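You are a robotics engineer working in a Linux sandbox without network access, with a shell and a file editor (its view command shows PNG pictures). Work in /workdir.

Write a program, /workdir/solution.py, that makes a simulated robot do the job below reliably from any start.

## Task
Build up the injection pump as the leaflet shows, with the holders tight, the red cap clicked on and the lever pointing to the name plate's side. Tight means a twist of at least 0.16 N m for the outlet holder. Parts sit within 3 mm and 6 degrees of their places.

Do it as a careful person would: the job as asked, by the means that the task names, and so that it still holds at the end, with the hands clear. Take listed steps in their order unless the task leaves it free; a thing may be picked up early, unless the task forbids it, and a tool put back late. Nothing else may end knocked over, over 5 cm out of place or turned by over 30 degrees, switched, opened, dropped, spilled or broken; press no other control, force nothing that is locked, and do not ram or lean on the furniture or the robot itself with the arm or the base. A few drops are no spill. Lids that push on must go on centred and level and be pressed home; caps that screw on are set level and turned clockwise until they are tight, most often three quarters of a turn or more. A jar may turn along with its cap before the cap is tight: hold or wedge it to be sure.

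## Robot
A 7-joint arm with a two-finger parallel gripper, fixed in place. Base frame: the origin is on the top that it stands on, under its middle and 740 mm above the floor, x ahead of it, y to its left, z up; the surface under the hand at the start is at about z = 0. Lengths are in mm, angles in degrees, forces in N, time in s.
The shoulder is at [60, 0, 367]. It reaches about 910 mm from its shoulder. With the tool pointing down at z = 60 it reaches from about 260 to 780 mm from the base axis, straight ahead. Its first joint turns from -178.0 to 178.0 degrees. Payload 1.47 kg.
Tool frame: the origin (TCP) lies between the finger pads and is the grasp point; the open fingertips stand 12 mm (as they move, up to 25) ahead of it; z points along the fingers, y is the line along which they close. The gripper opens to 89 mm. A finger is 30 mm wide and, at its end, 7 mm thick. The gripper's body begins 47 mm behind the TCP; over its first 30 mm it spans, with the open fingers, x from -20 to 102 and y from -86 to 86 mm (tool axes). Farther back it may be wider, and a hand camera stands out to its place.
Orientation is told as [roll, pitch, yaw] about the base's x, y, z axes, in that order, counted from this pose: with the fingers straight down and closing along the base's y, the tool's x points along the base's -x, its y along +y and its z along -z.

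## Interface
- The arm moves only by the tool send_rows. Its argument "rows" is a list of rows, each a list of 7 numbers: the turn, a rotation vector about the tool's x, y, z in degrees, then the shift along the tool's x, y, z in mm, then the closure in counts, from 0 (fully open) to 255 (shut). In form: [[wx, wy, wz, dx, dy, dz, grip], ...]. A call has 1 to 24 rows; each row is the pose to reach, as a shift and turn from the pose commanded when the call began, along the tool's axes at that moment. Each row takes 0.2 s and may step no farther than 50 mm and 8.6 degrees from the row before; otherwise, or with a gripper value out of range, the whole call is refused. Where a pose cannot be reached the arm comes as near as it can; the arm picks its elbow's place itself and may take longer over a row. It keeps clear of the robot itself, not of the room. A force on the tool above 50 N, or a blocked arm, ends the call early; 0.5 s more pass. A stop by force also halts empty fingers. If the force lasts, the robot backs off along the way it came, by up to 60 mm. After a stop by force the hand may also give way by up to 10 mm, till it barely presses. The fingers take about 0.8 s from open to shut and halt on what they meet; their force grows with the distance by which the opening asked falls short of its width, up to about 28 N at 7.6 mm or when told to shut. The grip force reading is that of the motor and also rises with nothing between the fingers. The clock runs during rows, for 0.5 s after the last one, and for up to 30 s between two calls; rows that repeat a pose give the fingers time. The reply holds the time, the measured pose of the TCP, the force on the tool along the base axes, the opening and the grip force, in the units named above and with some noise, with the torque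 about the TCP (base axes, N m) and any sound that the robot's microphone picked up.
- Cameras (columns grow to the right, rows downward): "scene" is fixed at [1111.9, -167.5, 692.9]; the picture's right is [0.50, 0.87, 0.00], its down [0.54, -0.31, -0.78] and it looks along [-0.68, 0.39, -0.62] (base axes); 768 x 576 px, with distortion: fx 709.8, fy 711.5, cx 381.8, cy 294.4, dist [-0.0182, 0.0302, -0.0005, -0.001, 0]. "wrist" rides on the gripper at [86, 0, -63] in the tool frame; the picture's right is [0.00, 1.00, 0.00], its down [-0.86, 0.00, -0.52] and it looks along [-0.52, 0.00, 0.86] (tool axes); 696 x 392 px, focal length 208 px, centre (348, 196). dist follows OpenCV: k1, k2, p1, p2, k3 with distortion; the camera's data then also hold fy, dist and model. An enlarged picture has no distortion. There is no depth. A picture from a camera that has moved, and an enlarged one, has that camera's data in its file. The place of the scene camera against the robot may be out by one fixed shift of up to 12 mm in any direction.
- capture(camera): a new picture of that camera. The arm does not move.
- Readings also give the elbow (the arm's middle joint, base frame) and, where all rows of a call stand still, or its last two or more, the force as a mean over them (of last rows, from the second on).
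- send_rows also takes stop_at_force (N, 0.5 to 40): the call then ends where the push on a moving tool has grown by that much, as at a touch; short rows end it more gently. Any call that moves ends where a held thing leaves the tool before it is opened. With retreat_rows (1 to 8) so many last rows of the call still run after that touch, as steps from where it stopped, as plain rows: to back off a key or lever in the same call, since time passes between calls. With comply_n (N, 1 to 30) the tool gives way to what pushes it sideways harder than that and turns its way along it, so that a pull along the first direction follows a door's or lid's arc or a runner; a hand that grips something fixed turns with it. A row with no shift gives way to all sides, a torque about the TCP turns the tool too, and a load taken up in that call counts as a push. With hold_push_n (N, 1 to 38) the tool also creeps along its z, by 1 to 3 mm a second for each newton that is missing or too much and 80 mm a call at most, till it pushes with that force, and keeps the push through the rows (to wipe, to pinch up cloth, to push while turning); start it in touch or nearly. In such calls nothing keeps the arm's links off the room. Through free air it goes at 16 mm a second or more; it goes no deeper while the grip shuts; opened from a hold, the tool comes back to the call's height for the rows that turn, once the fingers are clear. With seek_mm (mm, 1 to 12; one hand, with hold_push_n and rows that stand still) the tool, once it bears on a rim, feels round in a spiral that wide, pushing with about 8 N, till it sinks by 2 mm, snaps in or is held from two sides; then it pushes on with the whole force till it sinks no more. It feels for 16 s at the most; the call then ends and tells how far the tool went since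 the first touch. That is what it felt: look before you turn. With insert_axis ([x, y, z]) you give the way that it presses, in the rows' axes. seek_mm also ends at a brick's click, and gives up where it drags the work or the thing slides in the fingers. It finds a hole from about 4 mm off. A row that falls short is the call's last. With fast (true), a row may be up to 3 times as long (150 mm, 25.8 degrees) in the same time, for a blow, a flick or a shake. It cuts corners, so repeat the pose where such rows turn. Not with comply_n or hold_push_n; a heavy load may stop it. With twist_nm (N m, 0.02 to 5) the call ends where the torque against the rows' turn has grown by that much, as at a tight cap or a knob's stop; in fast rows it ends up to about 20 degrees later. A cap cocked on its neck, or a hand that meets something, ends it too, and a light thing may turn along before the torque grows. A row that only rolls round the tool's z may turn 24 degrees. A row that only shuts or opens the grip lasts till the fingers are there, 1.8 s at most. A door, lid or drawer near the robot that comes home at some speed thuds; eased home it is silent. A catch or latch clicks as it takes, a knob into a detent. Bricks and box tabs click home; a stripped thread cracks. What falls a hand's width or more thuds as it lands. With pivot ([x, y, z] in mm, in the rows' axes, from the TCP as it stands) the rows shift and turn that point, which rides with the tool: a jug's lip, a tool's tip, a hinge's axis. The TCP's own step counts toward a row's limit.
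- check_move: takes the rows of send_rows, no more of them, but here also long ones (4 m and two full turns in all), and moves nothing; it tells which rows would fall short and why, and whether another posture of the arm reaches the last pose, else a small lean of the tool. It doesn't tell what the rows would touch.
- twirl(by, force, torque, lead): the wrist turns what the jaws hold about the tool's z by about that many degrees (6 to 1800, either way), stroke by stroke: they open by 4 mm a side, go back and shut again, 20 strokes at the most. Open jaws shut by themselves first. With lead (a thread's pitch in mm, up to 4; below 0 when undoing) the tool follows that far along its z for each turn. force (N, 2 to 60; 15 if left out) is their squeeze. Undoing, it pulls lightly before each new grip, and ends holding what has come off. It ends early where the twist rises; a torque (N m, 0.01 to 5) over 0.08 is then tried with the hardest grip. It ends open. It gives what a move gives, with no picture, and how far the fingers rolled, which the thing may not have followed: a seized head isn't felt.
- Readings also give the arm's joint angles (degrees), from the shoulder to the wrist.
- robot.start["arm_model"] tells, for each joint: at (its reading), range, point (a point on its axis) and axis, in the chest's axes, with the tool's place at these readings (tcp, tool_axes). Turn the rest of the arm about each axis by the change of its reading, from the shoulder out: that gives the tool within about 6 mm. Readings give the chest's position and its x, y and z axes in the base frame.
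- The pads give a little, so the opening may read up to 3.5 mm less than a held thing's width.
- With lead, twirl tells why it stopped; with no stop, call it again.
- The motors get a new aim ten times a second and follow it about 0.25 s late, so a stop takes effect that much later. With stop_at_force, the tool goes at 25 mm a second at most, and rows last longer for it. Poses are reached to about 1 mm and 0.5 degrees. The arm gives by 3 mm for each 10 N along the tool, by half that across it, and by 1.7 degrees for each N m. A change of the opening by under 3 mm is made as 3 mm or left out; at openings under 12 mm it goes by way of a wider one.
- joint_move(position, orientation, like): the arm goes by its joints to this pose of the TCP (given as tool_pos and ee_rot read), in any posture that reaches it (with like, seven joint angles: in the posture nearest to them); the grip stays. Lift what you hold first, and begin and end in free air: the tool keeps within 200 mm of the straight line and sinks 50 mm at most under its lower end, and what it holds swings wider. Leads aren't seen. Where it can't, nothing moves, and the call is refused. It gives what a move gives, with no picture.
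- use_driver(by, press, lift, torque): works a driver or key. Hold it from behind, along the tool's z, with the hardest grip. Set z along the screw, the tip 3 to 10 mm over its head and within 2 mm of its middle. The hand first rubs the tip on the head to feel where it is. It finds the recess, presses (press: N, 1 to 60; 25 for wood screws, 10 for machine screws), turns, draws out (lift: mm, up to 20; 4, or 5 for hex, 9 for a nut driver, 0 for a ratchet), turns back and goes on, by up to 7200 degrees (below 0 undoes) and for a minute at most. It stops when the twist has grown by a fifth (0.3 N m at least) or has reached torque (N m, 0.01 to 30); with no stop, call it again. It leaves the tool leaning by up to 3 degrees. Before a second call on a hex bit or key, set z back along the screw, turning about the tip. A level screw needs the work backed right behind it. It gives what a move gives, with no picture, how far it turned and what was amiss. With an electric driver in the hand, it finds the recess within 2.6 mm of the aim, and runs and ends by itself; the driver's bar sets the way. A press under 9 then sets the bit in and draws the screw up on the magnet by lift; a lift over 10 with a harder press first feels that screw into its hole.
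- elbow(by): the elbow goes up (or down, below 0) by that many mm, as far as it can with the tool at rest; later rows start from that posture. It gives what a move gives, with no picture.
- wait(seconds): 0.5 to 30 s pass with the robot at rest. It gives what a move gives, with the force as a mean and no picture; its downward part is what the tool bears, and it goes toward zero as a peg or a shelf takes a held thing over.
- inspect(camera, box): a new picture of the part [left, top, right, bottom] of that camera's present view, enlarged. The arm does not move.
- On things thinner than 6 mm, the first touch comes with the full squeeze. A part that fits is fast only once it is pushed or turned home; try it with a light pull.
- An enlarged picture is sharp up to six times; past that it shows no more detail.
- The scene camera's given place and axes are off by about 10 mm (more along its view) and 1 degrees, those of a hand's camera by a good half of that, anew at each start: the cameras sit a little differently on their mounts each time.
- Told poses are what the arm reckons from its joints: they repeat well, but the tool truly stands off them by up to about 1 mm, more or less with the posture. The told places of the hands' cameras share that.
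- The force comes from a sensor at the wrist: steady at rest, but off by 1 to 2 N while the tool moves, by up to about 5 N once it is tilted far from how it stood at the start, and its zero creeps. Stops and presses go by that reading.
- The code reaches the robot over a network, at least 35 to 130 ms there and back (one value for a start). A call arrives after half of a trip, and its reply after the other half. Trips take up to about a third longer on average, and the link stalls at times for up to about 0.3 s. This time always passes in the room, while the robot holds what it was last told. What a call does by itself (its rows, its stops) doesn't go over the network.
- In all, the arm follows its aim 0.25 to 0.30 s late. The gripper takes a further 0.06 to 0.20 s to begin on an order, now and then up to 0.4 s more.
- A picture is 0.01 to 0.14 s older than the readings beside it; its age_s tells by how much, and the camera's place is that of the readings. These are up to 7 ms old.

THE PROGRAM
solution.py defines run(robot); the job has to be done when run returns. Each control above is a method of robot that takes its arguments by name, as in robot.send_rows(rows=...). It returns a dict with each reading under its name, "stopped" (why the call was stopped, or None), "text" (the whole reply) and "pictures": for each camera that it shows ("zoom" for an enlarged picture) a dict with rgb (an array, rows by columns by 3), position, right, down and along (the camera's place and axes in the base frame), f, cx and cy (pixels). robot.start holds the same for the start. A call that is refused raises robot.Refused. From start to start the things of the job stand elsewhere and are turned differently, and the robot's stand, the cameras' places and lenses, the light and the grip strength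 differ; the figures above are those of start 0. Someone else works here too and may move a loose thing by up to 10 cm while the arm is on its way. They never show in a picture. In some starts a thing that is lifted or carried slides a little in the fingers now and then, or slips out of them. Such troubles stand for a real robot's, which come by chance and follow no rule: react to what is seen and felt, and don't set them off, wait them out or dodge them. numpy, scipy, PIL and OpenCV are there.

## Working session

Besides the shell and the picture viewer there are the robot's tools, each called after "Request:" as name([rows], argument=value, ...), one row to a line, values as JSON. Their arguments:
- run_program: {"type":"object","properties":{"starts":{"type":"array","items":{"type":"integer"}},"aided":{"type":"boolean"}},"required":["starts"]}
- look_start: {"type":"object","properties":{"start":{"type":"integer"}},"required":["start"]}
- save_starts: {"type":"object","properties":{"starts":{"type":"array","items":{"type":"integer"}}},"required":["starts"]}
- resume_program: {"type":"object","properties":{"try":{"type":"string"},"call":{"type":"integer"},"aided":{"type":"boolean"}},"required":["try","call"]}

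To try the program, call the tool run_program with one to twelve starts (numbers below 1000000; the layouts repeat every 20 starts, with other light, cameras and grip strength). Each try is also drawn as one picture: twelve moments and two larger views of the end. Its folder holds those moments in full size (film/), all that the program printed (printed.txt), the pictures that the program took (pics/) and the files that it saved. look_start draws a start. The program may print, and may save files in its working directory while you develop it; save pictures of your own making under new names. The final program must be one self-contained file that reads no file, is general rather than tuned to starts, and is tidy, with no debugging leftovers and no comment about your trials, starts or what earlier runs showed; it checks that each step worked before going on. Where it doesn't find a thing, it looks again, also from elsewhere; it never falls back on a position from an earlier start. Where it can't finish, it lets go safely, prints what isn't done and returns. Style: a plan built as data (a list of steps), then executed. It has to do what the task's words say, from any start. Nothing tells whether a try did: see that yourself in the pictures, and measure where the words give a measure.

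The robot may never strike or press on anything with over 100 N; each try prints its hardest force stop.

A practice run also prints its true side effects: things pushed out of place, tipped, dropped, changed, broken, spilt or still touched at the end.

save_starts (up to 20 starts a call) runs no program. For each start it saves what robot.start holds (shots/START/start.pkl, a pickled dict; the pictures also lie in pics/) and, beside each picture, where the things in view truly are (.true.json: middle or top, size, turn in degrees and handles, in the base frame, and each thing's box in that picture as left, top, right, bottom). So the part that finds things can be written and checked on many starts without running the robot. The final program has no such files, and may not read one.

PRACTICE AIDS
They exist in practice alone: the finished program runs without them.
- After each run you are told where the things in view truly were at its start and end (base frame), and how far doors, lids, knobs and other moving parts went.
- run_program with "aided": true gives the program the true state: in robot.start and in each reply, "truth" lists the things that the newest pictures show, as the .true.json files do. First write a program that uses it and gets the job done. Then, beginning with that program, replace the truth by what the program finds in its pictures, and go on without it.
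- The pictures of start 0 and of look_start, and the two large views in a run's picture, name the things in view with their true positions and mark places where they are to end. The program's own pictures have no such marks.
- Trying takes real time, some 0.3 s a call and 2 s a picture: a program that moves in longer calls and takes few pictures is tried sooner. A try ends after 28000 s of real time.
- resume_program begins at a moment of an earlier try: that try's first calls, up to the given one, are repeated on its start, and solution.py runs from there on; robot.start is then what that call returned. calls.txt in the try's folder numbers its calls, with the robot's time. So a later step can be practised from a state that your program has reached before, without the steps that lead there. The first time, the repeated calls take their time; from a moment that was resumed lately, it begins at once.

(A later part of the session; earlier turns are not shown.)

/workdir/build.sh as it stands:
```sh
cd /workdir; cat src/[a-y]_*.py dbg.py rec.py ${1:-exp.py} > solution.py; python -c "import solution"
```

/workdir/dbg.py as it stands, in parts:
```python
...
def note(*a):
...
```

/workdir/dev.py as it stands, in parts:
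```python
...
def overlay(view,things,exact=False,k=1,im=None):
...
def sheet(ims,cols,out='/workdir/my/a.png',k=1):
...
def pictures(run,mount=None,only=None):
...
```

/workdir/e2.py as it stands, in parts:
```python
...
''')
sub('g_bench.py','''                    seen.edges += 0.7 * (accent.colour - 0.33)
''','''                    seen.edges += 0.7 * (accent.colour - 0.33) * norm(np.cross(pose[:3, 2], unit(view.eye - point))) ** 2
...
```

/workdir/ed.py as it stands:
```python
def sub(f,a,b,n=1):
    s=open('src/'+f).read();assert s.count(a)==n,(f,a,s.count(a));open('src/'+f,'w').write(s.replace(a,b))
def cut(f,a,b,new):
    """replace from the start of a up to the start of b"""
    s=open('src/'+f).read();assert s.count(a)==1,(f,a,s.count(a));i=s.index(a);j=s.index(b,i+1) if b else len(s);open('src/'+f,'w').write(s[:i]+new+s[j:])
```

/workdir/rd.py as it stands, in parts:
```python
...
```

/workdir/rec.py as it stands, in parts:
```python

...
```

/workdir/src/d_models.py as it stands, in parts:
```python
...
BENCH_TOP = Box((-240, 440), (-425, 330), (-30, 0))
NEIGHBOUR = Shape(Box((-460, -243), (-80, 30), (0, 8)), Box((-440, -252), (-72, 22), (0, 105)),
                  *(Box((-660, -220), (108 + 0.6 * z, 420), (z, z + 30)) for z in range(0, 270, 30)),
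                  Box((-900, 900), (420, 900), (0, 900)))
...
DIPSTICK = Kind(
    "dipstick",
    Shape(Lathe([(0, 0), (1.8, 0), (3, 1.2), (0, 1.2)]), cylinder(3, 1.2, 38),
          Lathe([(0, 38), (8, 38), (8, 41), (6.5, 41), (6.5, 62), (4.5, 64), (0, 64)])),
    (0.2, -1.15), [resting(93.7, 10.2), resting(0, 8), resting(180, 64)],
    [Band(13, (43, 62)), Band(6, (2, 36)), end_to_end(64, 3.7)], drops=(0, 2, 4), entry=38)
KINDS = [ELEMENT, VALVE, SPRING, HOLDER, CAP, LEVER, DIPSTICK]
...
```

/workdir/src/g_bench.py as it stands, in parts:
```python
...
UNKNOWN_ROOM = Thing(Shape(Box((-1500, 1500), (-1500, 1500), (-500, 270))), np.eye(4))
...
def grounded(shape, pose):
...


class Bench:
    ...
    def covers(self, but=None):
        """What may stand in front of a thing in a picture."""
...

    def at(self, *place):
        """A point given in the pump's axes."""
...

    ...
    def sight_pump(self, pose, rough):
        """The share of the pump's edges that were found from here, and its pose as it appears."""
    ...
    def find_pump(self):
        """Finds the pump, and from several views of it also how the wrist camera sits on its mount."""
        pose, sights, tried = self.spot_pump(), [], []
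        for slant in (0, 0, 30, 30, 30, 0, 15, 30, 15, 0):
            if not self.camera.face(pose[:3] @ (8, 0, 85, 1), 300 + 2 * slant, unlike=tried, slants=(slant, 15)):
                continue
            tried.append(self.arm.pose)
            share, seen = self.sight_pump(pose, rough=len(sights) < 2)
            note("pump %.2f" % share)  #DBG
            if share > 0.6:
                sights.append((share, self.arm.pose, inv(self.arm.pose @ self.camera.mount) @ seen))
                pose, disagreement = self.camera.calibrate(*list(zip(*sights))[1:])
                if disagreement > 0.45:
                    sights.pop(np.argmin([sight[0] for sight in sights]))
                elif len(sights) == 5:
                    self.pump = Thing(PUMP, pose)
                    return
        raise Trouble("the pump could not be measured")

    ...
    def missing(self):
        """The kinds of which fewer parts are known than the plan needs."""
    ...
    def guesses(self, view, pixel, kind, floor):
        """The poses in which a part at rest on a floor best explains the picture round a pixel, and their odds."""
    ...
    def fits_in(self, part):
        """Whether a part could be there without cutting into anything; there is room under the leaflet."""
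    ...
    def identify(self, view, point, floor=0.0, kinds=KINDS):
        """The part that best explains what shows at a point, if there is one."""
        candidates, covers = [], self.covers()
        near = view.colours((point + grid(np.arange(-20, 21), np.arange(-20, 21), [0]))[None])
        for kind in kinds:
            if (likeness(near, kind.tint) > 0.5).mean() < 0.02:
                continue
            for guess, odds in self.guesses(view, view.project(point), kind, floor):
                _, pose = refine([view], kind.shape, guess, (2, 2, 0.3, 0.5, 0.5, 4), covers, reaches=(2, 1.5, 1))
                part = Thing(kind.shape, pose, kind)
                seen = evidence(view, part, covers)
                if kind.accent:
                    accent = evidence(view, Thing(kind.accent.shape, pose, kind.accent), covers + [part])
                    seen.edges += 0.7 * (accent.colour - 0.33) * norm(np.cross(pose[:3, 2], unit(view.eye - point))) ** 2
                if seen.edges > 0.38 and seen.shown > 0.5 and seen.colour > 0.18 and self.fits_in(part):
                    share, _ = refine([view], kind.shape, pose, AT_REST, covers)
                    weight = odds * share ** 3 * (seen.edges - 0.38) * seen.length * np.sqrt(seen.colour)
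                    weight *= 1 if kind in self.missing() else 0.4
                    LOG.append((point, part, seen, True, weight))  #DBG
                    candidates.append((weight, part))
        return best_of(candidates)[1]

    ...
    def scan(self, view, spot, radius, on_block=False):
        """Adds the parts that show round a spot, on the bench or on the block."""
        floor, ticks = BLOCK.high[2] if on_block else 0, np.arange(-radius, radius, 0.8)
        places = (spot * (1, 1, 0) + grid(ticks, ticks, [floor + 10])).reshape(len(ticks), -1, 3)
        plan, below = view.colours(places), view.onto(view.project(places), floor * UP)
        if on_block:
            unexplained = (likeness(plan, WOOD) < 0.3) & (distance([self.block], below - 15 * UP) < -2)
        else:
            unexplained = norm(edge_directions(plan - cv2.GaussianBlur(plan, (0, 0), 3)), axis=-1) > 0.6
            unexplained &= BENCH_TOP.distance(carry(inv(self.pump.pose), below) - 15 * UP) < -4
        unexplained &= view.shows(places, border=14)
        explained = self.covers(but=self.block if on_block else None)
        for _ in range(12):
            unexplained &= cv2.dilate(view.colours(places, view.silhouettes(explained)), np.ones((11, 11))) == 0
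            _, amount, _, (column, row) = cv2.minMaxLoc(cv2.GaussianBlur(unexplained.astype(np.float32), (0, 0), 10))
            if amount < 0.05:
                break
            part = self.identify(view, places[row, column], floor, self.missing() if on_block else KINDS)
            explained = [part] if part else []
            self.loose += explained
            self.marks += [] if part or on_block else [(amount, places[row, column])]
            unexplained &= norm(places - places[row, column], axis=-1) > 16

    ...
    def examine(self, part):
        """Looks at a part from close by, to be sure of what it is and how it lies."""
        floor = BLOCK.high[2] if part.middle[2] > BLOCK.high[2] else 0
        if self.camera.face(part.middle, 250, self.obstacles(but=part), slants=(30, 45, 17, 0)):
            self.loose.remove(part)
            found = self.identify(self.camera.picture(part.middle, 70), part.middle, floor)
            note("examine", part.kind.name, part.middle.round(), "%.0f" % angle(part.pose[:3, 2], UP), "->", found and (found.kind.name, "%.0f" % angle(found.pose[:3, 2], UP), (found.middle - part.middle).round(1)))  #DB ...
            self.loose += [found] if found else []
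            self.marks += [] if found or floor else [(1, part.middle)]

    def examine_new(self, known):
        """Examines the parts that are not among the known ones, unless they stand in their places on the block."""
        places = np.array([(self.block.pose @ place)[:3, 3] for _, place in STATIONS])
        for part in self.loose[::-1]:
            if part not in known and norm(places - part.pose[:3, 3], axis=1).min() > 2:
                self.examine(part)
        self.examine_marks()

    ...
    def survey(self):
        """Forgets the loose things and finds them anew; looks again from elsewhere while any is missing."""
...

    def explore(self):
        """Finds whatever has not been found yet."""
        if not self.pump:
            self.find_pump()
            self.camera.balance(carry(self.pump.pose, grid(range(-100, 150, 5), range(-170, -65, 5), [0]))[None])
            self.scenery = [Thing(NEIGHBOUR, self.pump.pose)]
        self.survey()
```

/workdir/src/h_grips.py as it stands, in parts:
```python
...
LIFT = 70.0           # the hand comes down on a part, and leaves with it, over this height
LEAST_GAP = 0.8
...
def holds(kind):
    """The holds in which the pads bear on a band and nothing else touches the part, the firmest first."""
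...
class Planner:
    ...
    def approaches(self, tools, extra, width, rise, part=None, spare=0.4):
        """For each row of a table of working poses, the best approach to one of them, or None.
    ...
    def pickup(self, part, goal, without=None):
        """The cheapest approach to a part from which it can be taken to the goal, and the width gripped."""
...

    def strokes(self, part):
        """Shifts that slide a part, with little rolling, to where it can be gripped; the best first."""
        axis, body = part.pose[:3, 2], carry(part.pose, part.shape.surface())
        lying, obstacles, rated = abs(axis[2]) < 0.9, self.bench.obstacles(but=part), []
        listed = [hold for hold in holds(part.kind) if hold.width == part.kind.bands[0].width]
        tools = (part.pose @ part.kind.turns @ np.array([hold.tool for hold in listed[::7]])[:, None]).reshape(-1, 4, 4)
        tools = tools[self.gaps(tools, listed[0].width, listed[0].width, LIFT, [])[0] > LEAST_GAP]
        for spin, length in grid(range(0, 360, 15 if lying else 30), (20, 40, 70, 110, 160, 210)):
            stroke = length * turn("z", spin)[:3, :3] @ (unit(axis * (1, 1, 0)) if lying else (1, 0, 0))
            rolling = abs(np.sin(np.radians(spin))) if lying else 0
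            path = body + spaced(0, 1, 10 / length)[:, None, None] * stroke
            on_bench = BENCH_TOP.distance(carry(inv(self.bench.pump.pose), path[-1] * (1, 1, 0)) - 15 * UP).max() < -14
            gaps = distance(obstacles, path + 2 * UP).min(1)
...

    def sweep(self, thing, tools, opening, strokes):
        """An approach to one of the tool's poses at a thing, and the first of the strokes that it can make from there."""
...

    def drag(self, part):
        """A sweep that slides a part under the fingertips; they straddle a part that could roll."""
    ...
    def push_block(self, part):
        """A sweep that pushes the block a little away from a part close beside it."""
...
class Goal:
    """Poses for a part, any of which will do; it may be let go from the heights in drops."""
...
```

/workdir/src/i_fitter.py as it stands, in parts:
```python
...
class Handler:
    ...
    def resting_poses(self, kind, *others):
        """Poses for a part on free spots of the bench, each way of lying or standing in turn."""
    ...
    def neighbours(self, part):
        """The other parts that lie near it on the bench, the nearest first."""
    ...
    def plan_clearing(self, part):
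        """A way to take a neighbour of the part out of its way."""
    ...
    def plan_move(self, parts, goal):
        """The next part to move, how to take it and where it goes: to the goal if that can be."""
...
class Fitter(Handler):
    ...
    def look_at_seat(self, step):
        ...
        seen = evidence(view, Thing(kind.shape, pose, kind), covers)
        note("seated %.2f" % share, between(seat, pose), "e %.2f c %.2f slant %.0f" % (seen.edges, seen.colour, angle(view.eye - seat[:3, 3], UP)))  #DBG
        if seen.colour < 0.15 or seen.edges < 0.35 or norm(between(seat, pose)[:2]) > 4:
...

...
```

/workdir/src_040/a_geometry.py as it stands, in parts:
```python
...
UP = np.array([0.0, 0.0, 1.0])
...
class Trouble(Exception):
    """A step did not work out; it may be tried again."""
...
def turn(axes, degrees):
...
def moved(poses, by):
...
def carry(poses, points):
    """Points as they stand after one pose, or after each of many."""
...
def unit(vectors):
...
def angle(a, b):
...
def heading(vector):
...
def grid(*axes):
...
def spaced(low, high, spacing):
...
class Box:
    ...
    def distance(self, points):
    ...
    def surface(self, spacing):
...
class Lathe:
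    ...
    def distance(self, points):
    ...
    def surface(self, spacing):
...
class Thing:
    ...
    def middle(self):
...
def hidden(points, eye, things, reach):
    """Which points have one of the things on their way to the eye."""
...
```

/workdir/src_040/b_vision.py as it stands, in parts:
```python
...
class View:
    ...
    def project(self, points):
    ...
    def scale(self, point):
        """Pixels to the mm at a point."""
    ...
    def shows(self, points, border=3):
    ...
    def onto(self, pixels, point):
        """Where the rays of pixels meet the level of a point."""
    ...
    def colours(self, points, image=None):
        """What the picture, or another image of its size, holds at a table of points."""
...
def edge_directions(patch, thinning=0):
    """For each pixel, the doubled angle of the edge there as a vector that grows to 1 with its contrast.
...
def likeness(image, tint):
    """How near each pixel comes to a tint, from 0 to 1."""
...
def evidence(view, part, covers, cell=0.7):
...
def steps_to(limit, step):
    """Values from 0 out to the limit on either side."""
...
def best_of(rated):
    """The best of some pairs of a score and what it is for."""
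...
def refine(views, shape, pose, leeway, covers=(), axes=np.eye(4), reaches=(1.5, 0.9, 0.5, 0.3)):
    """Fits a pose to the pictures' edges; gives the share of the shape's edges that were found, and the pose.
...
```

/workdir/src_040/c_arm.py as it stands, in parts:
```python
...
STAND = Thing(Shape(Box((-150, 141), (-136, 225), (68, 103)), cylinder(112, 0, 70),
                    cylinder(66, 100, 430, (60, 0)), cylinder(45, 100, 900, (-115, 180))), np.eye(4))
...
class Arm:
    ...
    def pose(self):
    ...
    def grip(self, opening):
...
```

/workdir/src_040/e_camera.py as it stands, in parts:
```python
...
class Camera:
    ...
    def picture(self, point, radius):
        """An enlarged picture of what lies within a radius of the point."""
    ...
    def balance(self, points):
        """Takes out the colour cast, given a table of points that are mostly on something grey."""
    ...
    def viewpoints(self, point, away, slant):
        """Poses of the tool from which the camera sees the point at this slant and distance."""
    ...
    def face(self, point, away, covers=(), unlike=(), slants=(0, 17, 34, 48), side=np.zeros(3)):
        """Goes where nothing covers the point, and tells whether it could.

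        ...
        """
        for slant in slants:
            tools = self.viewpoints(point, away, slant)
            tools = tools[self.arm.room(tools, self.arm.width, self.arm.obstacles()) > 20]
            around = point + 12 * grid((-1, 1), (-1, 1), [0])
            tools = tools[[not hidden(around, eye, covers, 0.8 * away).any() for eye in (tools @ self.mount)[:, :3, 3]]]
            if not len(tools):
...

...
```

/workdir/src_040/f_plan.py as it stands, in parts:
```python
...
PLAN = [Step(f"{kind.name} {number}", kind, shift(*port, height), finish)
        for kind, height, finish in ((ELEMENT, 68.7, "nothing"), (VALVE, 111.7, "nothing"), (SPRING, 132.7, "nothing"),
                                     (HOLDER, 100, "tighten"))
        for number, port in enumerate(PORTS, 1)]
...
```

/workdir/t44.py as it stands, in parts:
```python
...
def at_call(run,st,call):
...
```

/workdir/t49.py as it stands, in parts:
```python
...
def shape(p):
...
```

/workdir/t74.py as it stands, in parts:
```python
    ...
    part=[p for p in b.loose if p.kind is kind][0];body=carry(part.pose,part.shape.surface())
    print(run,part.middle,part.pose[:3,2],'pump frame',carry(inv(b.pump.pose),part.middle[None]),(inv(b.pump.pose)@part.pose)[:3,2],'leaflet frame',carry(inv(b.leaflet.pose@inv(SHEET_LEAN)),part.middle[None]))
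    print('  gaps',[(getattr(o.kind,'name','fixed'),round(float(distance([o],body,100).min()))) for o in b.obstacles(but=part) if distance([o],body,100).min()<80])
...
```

View /workdir/my/a.png

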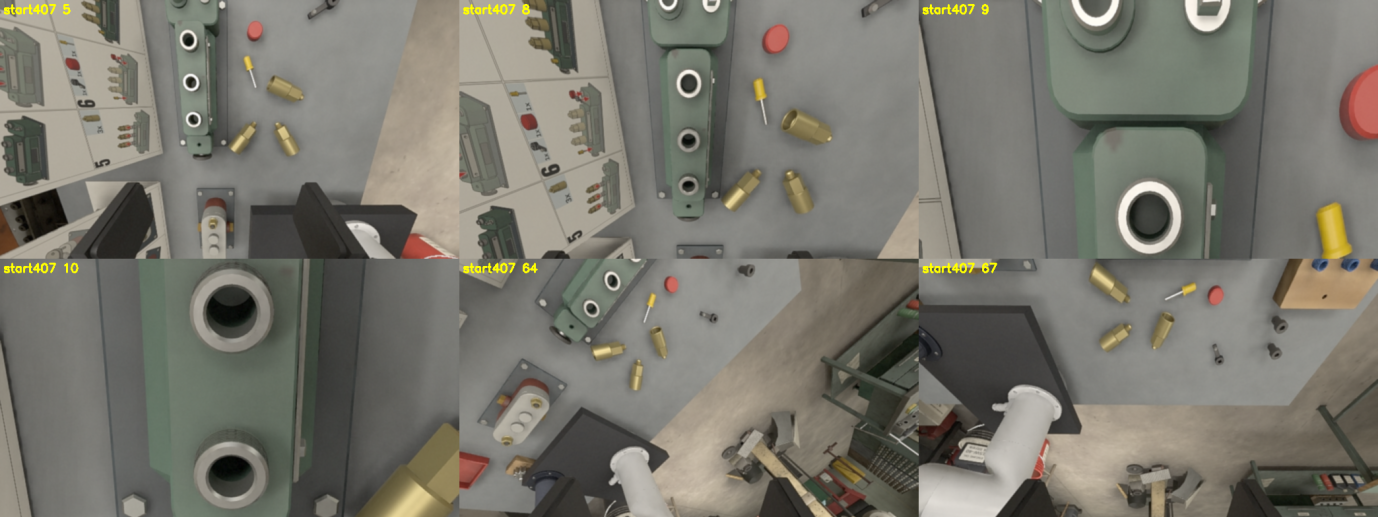

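```bash
cd /workdir && for r in runs/028_* runs/033_* runs/041_*; do echo -n "${r:5} "; awk '$2=="pump" && NF==3{printf "%s ",$3} $2=="leaflet"{print "L" $3; exit}' $r/log.txt; done | paste - - ; cat > t81.py <<'EOF'
from t44 import *
run='041_start410';P=np.array([362,732,8.])
f,b,a=at_call(run,'bench',1);print('pump frame',carry(inv(b.pump.pose),P[None]),'block frame',carry(inv(b.block.pose),P[None]))
V=pictures(run,b.camera.mount,list(range(40,200))+list(range(593,750)));ims=[]
for v in V:
    if v.shows(P[None],10)[0]:
        h=hidden(P[None]+3*UP,v.eye,[b.block,b.pump,STAND],200)[0];print(v.call,'slant %.0f'%angle(v.eye-P,UP),'scale %.1f'%v.scale(P),'hidden' if h else '')
        if len(ims)<12:
            u=v.project(P).astype(int);im=np.pad(overlay(v,[],k=2),((200,200),(200,200),(0,0)));im=im[2*u[1]+70:2*u[1]+330,2*u[0]+70:2*u[0]+330].copy();cv2.putText(im,str(v.call),(5,20),0,.6,(0,255,255),2);ims.append(im)
sheet(ims,6,k=.8)
EOF
OMP_NUM_THREADS=1 python t81.py
```

```text
028_start201 0.83 0.80 0.77 0.78 0.77 L0.95	028_start202 0.79 0.85 0.72 0.68 0.71 L0.96
028_start203 0.73 0.80 0.70 0.70 0.69 L0.96	028_start204 0.80 0.89 0.72 0.75 0.72 L0.91
028_start205 0.79 0.81 0.69 0.70 0.69 L0.95	028_start206 0.82 0.76 0.75 0.76 0.75 L0.95
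028_start207 0.78 0.75 0.70 0.73 0.73 L0.94	028_start209 0.68 0.70 0.67 0.65 0.60 L0.95
028_start211 0.80 0.81 0.76 0.74 0.73 L0.94	028_start214 0.81 0.82 0.71 0.73 0.71 L0.92
033_start300 0.77 0.80 0.73 0.70 0.67 L0.94	033_start302 0.51 0.56 0.54 0.45 0.44 0.46 0.50 0.52 0.43 0.57 0.74 0.69 0.62 0.59 0.65 0.75 L0.96
033_start305 0.80 0.78 0.74 0.75 0.75 L0.83	033_start308 0.82 0.79 0.72 0.77 0.77 L0.88
033_start310 0.84 0.88 0.73 0.77 0.76 L0.97	033_start312 0.83 0.88 0.78 0.76 0.77 L0.93
033_start313 0.78 0.75 0.68 0.73 0.71 L0.96	033_start315 0.79 0.85 0.73 0.73 0.73 L0.96
033_start316 0.80 0.76 0.72 0.72 0.80 L0.96	033_start317 0.85 0.90 0.74 0.78 0.76 L0.95
033_start318 0.81 0.84 0.78 0.78 0.74 L0.94	033_start319 0.84 0.81 0.69 0.73 0.75 L0.96
041_start406 0.72 0.65 0.62 0.68 0.66 L0.90	041_start407 0.60 0.66 0.54 0.51 0.53 0.58 0.60 0.59 0.65 0.61 L0.21
041_start408 0.78 0.72 0.67 0.68 0.70 L0.92	041_start409 0.79 0.84 0.72 0.74 0.74 L0.96
041_start410 0.83 0.83 0.76 0.78 0.73 L0.97	041_start411 0.81 0.85 0.75 0.69 0.73 L0.79
041_start412 0.78 0.75 0.70 0.72 0.67 L0.94	041_start413 0.67 0.74 0.67 0.67 0.69 L0.96
041_start414 0.82 0.81 0.72 0.75 0.75 L0.90	041_start415 0.83 0.80 0.70 0.73 0.73 L0.84
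041_start416 0.77 0.76 0.69 0.71 0.69 L0.96	041_start417 0.81 0.84 0.76 0.71 0.69 L0.95
pump frame [[433.57 -64.64   8.07]] block frame [[ 90.52 -43.05   8.18]]
41 slant 19 scale 0.9 
42 slant 19 scale 1.4 
72 slant 31 scale 1.2 
75 slant 7 scale 1.4 
78 slant 26 scale 1.2 
109 slant 14 scale 1.5 
160 slant 34 scale 1.4 hidden
163 slant 40 scale 1.0 hidden
175 slant 22 scale 1.5 
178 slant 29 scale 1.2 hidden
625 slant 14 scale 1.5 
631 slant 19 scale 0.9 
632 slant 19 scale 1.4 
663 slant 31 scale 1.2 
666 slant 7 scale 1.4 
669 slant 26 scale 1.2 
672 slant 14 scale 1.5 
723 slant 34 scale 1.4 hidden
726 slant 40 scale 1.0 hidden
738 slant 22 scale 1.5 
741 slant 29 scale 1.2 hidden
```

View /workdir/my/a.png

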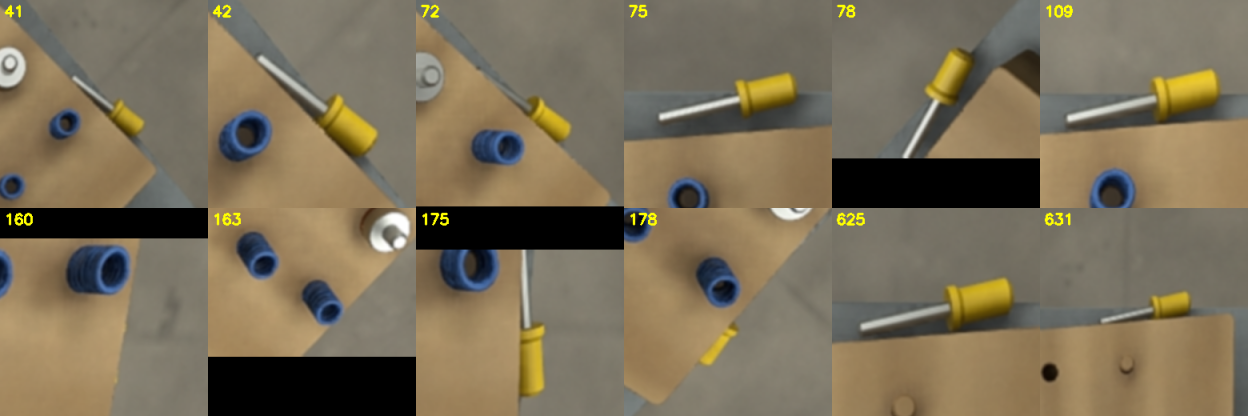

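```bash
cd /workdir && python - <<'EOF'
from ed import *
sub('g_bench.py','''            unexplained = norm(edge_directions(plan - cv2.GaussianBlur(plan, (0, 0), 3)), axis=-1) > 0.6
            unexplained &= BENCH_TOP.distance(carry(inv(self.pump.pose), below) - 15 * UP) < -4
''','''            past_edge = BENCH_TOP.distance(carry(inv(self.pump.pose), below) - 15 * UP)
            unexplained = (norm(edge_directions(plan - cv2.GaussianBlur(plan, (0, 0), 3)), axis=-1) > 0.6) & (past_edge < -4)
            for vivid in (kind.tint for kind in self.missing() if norm(kind.tint) > 0.5):
                unexplained |= (likeness(plan, vivid) > 0.5) & (abs(past_edge) < 14)
''')
sub('g_bench.py','''            share, seen = self.sight_pump(pose, rough=len(sights) < 2)
''','''            rough = len(sights) < 2
            share, seen = best_of(self.sight_pump(pose @ turn("z", way), rough) for way in ((0, 180) if rough else [0]))
''')
cut('g_bench.py','''    def explore(self):''',None,'''    def explore(self):
        """Finds whatever has not been found yet. The pump counts as found once the leaflet shows beside it."""
        if not self.leaflet:
            self.pump, self.scenery = None, [UNKNOWN_ROOM]
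            self.find_pump()
            self.camera.balance(carry(self.pump.pose, grid(range(-100, 150, 5), range(-170, -65, 5), [0]))[None])
            self.scenery = [Thing(NEIGHBOUR, self.pump.pose)]
        self.survey()
''')
EOF
cat > t82.py <<'EOF'
from t44 import *
run='041_start410';f,b,a=at_call(run,'bench',1);base=list(b.loose)
for v in pictures(run,b.camera.mount,(72,75,78,109,175)):
    a.reading=[r for n,k,r in f.rec[:v.call+1] if 'tool_pos' in r][-1];v.image*=b.camera.gains.astype(np.float32);b.loose=list(base);b.marks=[]
    b.scan(v,v.onto(v.size/2,20*UP),150);print(v.call,[(p.kind.name,p.middle.round()) for p in b.loose if p not in base],[(round(m,2),p.round()) for m,p in b.marks])
    if len(b.loose)>len(base): part=b.loose[-1]
f,b,a=at_call(run,'state593',593);b.loose.append(part);kind=DIPSTICK;goal=Goal([b.pump.pose@PLAN[-1].seat],kind.drops,kind.entry+22)
t0=time.time();m=f.plan_move([part],goal);print(m and (m[1][0].cost,m[1][1],m[2] is goal),time.time()-t0)
for fn in (f.planner.push_block,f.planner.drag): t0=time.time();s=fn(part);print(s and s[1],time.time()-t0)
EOF
OMP_NUM_THREADS=1 python t82.py; grep -A12 "== dipstick" runs/027_start10/log.txt | cut -c1-140 | head -20
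```

```text
72 [] []
75 [] [(0.54, array([377., 722.,  10.]))]
78 [] []
109 [] [(0.39, array([378., 724.,  10.])), (0.08, array([429., 551.,  10.]))]
175 [('lever', array([368., 738.,   9.]))] []
None 64.2639811038971
[-28.71 -33.34   0.  ] 0.27068209648132324Traceback (most recent call last):
  File "/workdir/t82.py", line 9, in <module>
    for fn in (f.planner.push_block,f.planner.drag): t0=time.time();s=fn(part);print(s and s[1],time.time()-t0)
                                                                      ~~^^^^^^
  File "/workdir/src/h_grips.py", line 185, in drag
    axis, band, strokes = part.pose[:3, 2], part.kind.bands[0], self.strokes(part)
                                                                ~~~~~~~~~~~~^^^^^^
  File "/workdir/src/h_grips.py", line 163, in strokes
    pick, = self.approaches(moved(tools, stroke)[None], 0, listed[0].width, LIFT, part, spare=1)
            ~~~~~~~~~~~~~~~^^^^^^^^^^^^^^^^^^^^^^^^^^^^^^^^^^^^^^^^^^^^^^^^^^^^^^^^^^^^^^^^^^^^^
  File "/workdir/src/h_grips.py", line 106, in approaches
    rated = np.flatnonzero(np.repeat(costs.reshape(tools.shape[:2]).min(1) > 2.5, tools.shape[1]))
                                     ~~~~~~~~~~~~~~~~~~~~~~~~~~~~~~~~~~^^^
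    return umr_minimum(a, axis, None, out, keepdims, initial, where)
ValueError: zero-size array to reduction operation minimum which has no identity
grep: runs/027_start10/log.txt: No such file or directory
```

```bash
cd /workdir && cat > t83.py <<'EOF'
from t44 import *
run='041_start410';f,b,a=at_call(run,'bench',1);base=list(b.loose);ims=[]
for v in pictures(run,b.camera.mount,(75,109,175)):
    a.reading=[r for n,k,r in f.rec[:v.call+1] if 'tool_pos' in r][-1];v.image*=b.camera.gains.astype(np.float32);P=np.array([377,722,10.]);kind=DIPSTICK;covers=b.covers()
    near=v.colours((P+grid(np.arange(-20,21),np.arange(-20,21),[0]))[None]);print(v.call,'tint share',(likeness(near,kind.tint)>.5).mean())
    for guess,odds in b.guesses(v,v.project(P),kind,0):
        _,pose=refine([v],kind.shape,guess,(2,2,.3,.5,.5,4),covers,reaches=(2,1.5,1));part=Thing(kind.shape,pose,kind);s=evidence(v,part,covers)
        print('  ',part.middle.round(1),pose[:3,2].round(2),s,b.fits_in(part))
        u=v.project(P).astype(int);im=np.pad(overlay(v,[part],k=3),((300,300),(300,300),(0,0)));ims.append(im[3*u[1]+100:3*u[1]+500,3*u[0]+100:3*u[0]+500])
sheet(ims,6,k=.55)
EOF
OMP_NUM_THREADS=1 python t83.py | sed 's/np.float[0-9]*//g' | cut -c1-220
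```

```text
75 tint share 0.1701368233194527
   [361.5 733.3   8.1] [ 0.84 -0.53 -0.06] Evidence(shown=(0.8740157480314961), length=(166.5), edges=(0.5950792519839049), colour=(0.4089156)) False
   [361.  733.    8.2] [-0.84  0.53 -0.07] Evidence(shown=(0.6615384615384615), length=(129.0), edges=(0.29335254941480354), colour=(0.47487652)) False
   [376.6 716.8  40. ] [-0. -0.  1.] Evidence(shown=(1.0), length=(129.0), edges=(0.13633017333541772), colour=(0.62874585)) True
   [380.  720.3  32. ] [ 0. -0. -1.] Evidence(shown=(1.0), length=(85.5), edges=(0.020401108819485474), colour=(0.72569346)) True
109 tint share 0.16894705532421178
   [360.7 733.5   8.1] [ 0.85 -0.52 -0.06] Evidence(shown=(0.781021897810219), length=(160.5), edges=(0.579222413762885), colour=(0.4632686)) False
   [360.9 734.1   8.1] [-0.85  0.52 -0.07] Evidence(shown=(0.6587301587301587), length=(124.5), edges=(0.2668612587552556), colour=(0.49007127)) False
   [370.1 725.3  32. ] [-0. -0. -1.] Evidence(shown=(1.0), length=(123.0), edges=(0.15358286070626725), colour=(0.5171635)) True
175 tint share 0.15585960737656157
   [361.4 733.2   8.1] [ 0.85 -0.53 -0.07] Evidence(shown=(0.4074074074074074), length=(82.5), edges=(0.5926509072598978), colour=(0.6228777)) False
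   [361.1 732.8   8.1] [-0.85  0.52 -0.06] Evidence(shown=(0.4076923076923077), length=(79.5), edges=(0.4807153887822337), colour=(0.75222033)) False
```

```bash
cd /workdir && cat >> t83.py <<'EOF'
guess,odds=next(b.guesses(v,v.project(P),kind,0));_,pose=refine([v],kind.shape,guess,(2,2,.3,.5,.5,4),covers,reaches=(2,1.5,1));part=Thing(kind.shape,pose,kind)
body=carry(part.pose,part.shape.surface())+2*UP
for o in b.covers():
    g=distance([o],body)
    if g.min()<20: print(o.kind and o.kind.name,o is b.block,o.middle.round(),g.min(),(g<1).mean())
print(b.block.middle,heading(b.block.pose[:,0]),len(b.loose))
EOF
OMP_NUM_THREADS=1 python t83.py | tail -3; grep -E "examine|block" runs/041_start410/log.txt | head -30 | cut -c1-120
```

```text
None True [270. 691.  23.] 8.45395338331025 0.0
lever False [338. 745.   9.] -4.200000286102295 0.1856060606060606
[270.31 691.49  22.82] 49.269296095401934 15
  42 block 1.37 0.68
  81 examine pumping element [140. 651.  26.] 0 -> ('pumping element', '0', array([ 0.2, -0.6, -0.1]))
  84 examine outlet holder [430. 527.  16.] 97 -> ('outlet holder', '96', array([-0.2,  0. , -0.2]))
  87 examine pumping element [253. 527.  26.] 0 -> ('pumping element', '0', array([-0.2, -0.6, -0.1]))
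  90 examine pumping element [305. 347.  26.] 0 -> ('pumping element', '0', array([-0.7,  0.2, -0.1]))
  93 examine lever [222. 432.   8.] 0 -> ('lever', '0', array([-0.3,  0.2, -0.1]))
  97 examine red cap [-128.  326.    9.] 0 -> ('red cap', '0', array([ 0.3, -0.4, -0.1]))
 101 examine outlet holder [179. 306.  16.] 96 -> ('outlet holder', '96', array([ 0.1, -0.6, -0.2]))
 104 examine outlet holder [ 72. 367.  16.] 97 -> ('outlet holder', '96', array([ 0. , -0.2, -0.2]))
 632 block 1.40 0.62
 757 block 1.40 0.60
 882 block 1.39 0.59
1014 block 1.39 0.59
1159 block 1.40 0.61
1199 examine lever [344. 749.   7.] 177 -> None
```

```bash
cd /workdir && python - <<'EOF'
from ed import *
sub('e_camera.py','''        for slant in slants:
            tools = self.viewpoints(point, away, slant)
''','''        around = point + 12 * grid((-1, 0, 1), (-1, 0, 1), [0])
        around = around[distance(covers, around) > 3]
        for slant in slants:
            tools = self.viewpoints(point, away, slant)
''')
sub('e_camera.py','''            around = point + 12 * grid((-1, 1), (-1, 1), [0])
''','')
sub('g_bench.py','''        near = view.colours((point + grid(np.arange(-20, 21), np.arange(-20, 21), [0]))[None])
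        for kind in kinds:
            if (likeness(near, kind.tint) > 0.5).mean() < 0.02:
''','''        for kind in kinds:
            ticks = steps_to(max(20, kind.shape.radius), 1)
            if (likeness(view.colours((point + grid(ticks, ticks, [0]))[None]), kind.tint) > 0.5).sum() < 35:
''')
cut('g_bench.py','''        if self.camera.face(part.middle, 250,''','''    def examine_new''','''        in_view = self.camera.face(part.middle, 250, self.obstacles(but=part), slants=(30, 45, 17, 0))
        self.loose.remove(part)
        if in_view:
            found = self.identify(self.camera.picture(part.middle, 70), part.middle, floor)
        else:
            found = part if part.kind in self.missing() else None
        note("examine", part.kind.name, part.middle.round(), "%.0f" % angle(part.pose[:3, 2], UP), "->", found and (found.kind.name, "%.0f" % angle(found.pose[:3, 2], UP), (found.middle - part.middle).round(1)), "" if in_view else "NOVIEW")  #DBG
        self.loose += [found] if found else []
        self.marks += [] if found or floor else [(1, part.middle)]

''')
cut('h_grips.py','''    def strokes(self, part):''','''    def sweep''','''    def open_holds(self, part):
        """Some poses of the tool at a part that the bench itself leaves free, and the width that they grip."""
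        for width in (band.width for band in part.kind.bands):
            listed = np.array([hold.tool for hold in holds(part.kind) if hold.width == width])
            tools = (part.pose @ part.kind.turns @ listed[::7, None]).reshape(-1, 4, 4)
            tools = tools[self.gaps(tools, width, width, LIFT, [])[0] > LEAST_GAP]
            if len(tools):
                return tools, width
        raise Trouble(f"the {part.kind.name} cannot be gripped as it lies")

    def strokes(self, part):
        """Shifts that slide a part, with little rolling, to where it can be gripped; the best first."""
        axis, body = part.pose[:3, 2], carry(part.pose, part.shape.surface())
        lying, obstacles, rated = abs(axis[2]) < 0.9, self.bench.obstacles(but=part), []
        tools, width = self.open_holds(part)
        for spin, length in grid(range(0, 360, 15 if lying else 30), (20, 40, 70, 110, 160, 210)):
            stroke = length * turn("z", spin)[:3, :3] @ (unit(axis * (1, 1, 0)) if lying else (1, 0, 0))
            rolling = abs(np.sin(np.radians(spin))) if lying else 0
            path = body + spaced(0, 1, 10 / length)[:, None, None] * stroke
            on_bench = BENCH_TOP.distance(carry(inv(self.bench.pump.pose), path[-1] * (1, 1, 0)) - 15 * UP).max() < -14
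            gaps = distance(obstacles, path + 2 * UP).min(1)
            if on_bench and gaps.min() > min(gaps[0], 2) - 1:
                pick, = self.approaches(moved(tools, stroke)[None], 0, width, LIFT, part, spare=1)
                if pick:
                    repeats = sum(angle(stroke, earlier) < 30 for earlier in self.slid)
                    rated.append((pick.cost + repeats - gaps[-1] / 15 + length * (0.005 + 0.03 * rolling), stroke))
        return [stroke for _, stroke in sorted(rated, key=lambda pair: pair[0])]

''')
EOF
sed -i 's/base=list(b.loose)$/base=[p for p in b.loose if norm(p.middle-(338,745,9))>10]/; s/^f,b,a=at_call(run,.state593.,593);b.loose.append(part)/f,b,a=at_call(run,"state593",593);b.loose=[part]/' t82.py; OMP_NUM_THREADS=1 python t82.py; ls runs | grep start10; grep -A14 "== dipstick" runs/033_start310/log.txt | cut -c1-140 | grep -E "take|drag|TROUBLE|=="
```

```text
72 [] []
75 [('dipstick', array([361., 733.,   8.]))] []
78 [] []
109 [('dipstick', array([361., 734.,   8.]))] [(0.08, array([429., 551.,  10.]))]
175 [('lever', array([367., 733.,   7.]))] []
None 76.62833452224731
[-28.71 -33.34   0.  ] 0.25682687759399414
None 0.1073141098022461
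020_start10
022_start10
024_start10
 598 == dipstick t=1217
 598 TROUBLE no dipstick is to be seen
 673 == dipstick t=1300
 673 drag 0 [-29. -33.   0.] [330.68 756.36  55.55] [ 0.23  0.41 -0.88]
 682 dragged [-25.58 -30.06   6.25] [5.1, 3.9, 4.7] None
 733 take dipstick [362. 732.   8.] RELAY cost 6.9 tilt 25/93 w64
 751 take dipstick [237. 413.   8.] direct cost 7.9 tilt 64/30 w13
```

```bash
cd /workdir && for r in 406 409 413; do echo == $r; grep -B4 -E "TROUBLE" runs/041_start$r/log.txt | grep -E "take|grip|load|TROUBLE" | cut -c1-120; python rd.py 041_start$r | grep -v "as was asked" | cut -c1-150; done
```

```text
== 406
 159 take pumping element [ 795. -109.   26.] direct cost 3.8 tilt 15/15 w23
 167 grip 23 22.7 [-0.36 -0.06  0.03  0.03  0.13  0.13]
 169 TROUBLE the arm was stopped on its way: the held thing left the tool; the commanded pose is now the measured one
 467 take outlet holder [ 439. -329.   16.] direct cost 6.9 tilt 21/75 w34
 477 grip 33.6 33.6 [-0.3  -0.1  -0.33 -0.18  0.3   0.21]
 480 TROUBLE the part did not come up with the hand
 590 grip 22 22.1 [-0.06  0.54  0.47 -0.23  0.28 -0.21]
 597 load [0.35 0.35] [-1.78 -0.67 -1.15 -3.7   6.57  1.21]
 597 TROUBLE the part has shifted in the hand
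 633 take lever [ 364. -217.    8.] direct cost 3.8 tilt 0/0 w22
 640 grip 22 22.1 [-0.1  -0.01  0.52 -0.3  -0.27  0.09]
 642 TROUBLE the arm was stopped on its way: the held thing left the tool; the commanded pose is now the measured one
 703 take red cap [353. -45.   9.] direct cost 2.9 tilt 0/0 w29
 711 grip 29 28.8 [-0.1  -0.21 -0.19 -0.01 -0.01  0.22]
 714 TROUBLE the arm was stopped on its way: the held thing left the tool; the commanded pose is now the measured one
169 joint_move {} pos[774.1, -102.4, 139.9] F[-0.2, -0.2, 0.2] w0.0 the held thing left the tool; the commanded pose is now the measured one 
478 send_rows {'stop_at_force': 25, 'comply_n': 3} pos[450.8, -327.6, 67.7] F[-0.1, 0.1, -0.6] w0.0 stopped in row 6: the held thing left the tool; th
642 joint_move {} pos[504.9, -88.1, 135.9] F[0.0, 0.1, -0.9] w0.0 the held thing left the tool; the commanded pose is now the measured one thud
714 joint_move {} pos[378.3, -47.0, 164.7] F[-0.3, -0.3, -0.1] w0.0 the held thing left the tool; the commanded pose is now the measured one thud
== 409
 216 take pumping element [ 514. -233.   26.] direct cost 3.1 tilt 0/0 w23
 227 grip 23 22.8 [ 0.6   0.37  0.22 -0.06 -0.09 -0.11]
 230 TROUBLE the part did not come up with the hand
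 412 take pumping element [ 785. -174.   26.] direct cost 3.9 tilt 15/15 w23
 423 grip 23 22.8 [-0.08 -0.31  0.08  0.13  0.12 -0.13]
 426 TROUBLE the part did not come up with the hand
 503 take pumping element [ 800. -209.   10.] RELAY cost 5.4 tilt 23/105 w16
 516 grip 16 21.2 [-0.38  0.16 -0.29  0.01 -0.38  0.22]
 516 TROUBLE the part is not in the hand
228 send_rows {'stop_at_force': 25, 'comply_n': 3} pos[514.0, -232.3, 134.7] F[0.3, 0.7, -0.9] w0.0 stopped in row 10: the held thing left the tool; t
424 send_rows {'stop_at_force': 25, 'comply_n': 3} pos[779.5, -175.8, 78.5] F[-0.6, 0.5, -1.0] w0.0 stopped in row 4: the held thing left the tool; th
== 413
 129 take pumping element [488. 310.  26.] direct cost 3.1 tilt 0/0 w23
 137 grip 23 22.8 [ 0.13 -0.28  0.18  0.18 -0.31 -0.  ]
 140 TROUBLE the part did not come up with the hand
 376 take outlet holder [407. 148.  16.] direct cost 6.4 tilt 37/60 w34
 390 grip 33.6 33.6 [ 0.48  0.6  -0.46 -0.16 -0.2   0.09]
 392 TROUBLE the arm was stopped on its way: the held thing left the tool; the commanded pose is now the measured one
 523 take outlet holder [471.  40.  16.] direct cost 6.5 tilt 37/60 w34
 536 grip 33.6 33.6 [-0.46  0.46 -0.44  0.31  0.36  0.12]
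 539 TROUBLE the part did not come up with the hand
138 send_rows {'stop_at_force': 25, 'comply_n': 3} pos[487.8, 309.4, 90.7] F[0.1, 0.4, 0.1] w0.0 stopped in row 5: the held thing left the tool; the c
392 joint_move {} pos[422.5, 162.1, 179.9] F[-0.6, 0.5, -0.6] w0.0 the held thing left the tool; the commanded pose is now the measured one 
537 send_rows {'stop_at_force': 25, 'comply_n': 3} pos[459.2, 40.8, 72.9] F[0.7, -0.1, 1.4] w0.0 stopped in row 7: the held thing left the tool; the c
```

```bash
cd /workdir && sh build.sh && cat > t84.py <<'EOF'
from t44 import *
import sys,traceback
rng=np.random.default_rng(int(sys.argv[1]));f,b,a=at_call('041_start414','bench',120);base=list(b.loose);T0=time.time()
while time.time()-T0<float(sys.argv[2]):
    kind=KINDS[rng.integers(7)];ri=rng.integers(len(kind.rests));pose=turn('z',rng.uniform(0,360))@kind.rests[ri]
    spot=b.at(rng.uniform(-220,430),rng.uniform(-400,160),0);pose=moved(pose,(spot-Thing(kind.shape,pose).middle)*(1,1,0));part=Thing(kind.shape,pose,kind);b.loose=list(base)
    g=distance(b.obstacles(),carry(pose,kind.shape.surface())).min()
    if not 0<g<6: continue
    b.loose.append(part);step=[s for s in PLAN if s.kind is kind][-1];goal=Goal([b.pump.pose@step.seat],kind.drops,kind.entry+22);t0=time.time();res='NONE'
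    try:
        if f.planner.pickup(part,goal): res='direct'
        elif f.planner.pickup(part,Goal(list(f.resting_poses(kind,grounded(kind.shape,pose)))[::5],(0,7))): res='relay'
        elif f.plan_clearing(part): res='clear'
        else:
            for p in [part]+f.neighbours(part):
                if f.planner.push_block(p): res='push';break
                if f.planner.drag(p): res='drag' if p is part else 'drag other';break
    except Trouble as e: res='trouble '+str(e)
    except Exception: traceback.print_exc()
    near=min(b.obstacles(but=part),key=lambda o:distance([o],carry(pose,kind.shape.surface())).min())
    print(res,kind.name,'%.0f'%angle(pose[:3,2],UP),(inv(b.pump.pose)@pose)[:2,3].round(),'gap %.1f'%g,near.kind.name if near.kind else {b.pump:'pump',b.block:'block',b.leaflet:'leaflet',STAND:'stand'}.get(near,'scenery'),'%.0f s'%(time.time()-t0),flush=True)
EOF
OMP_NUM_THREADS=1 nohup python t84.py 1 2400 > my/fuzz1.txt 2>&1 &
```

```text
(no output)
```

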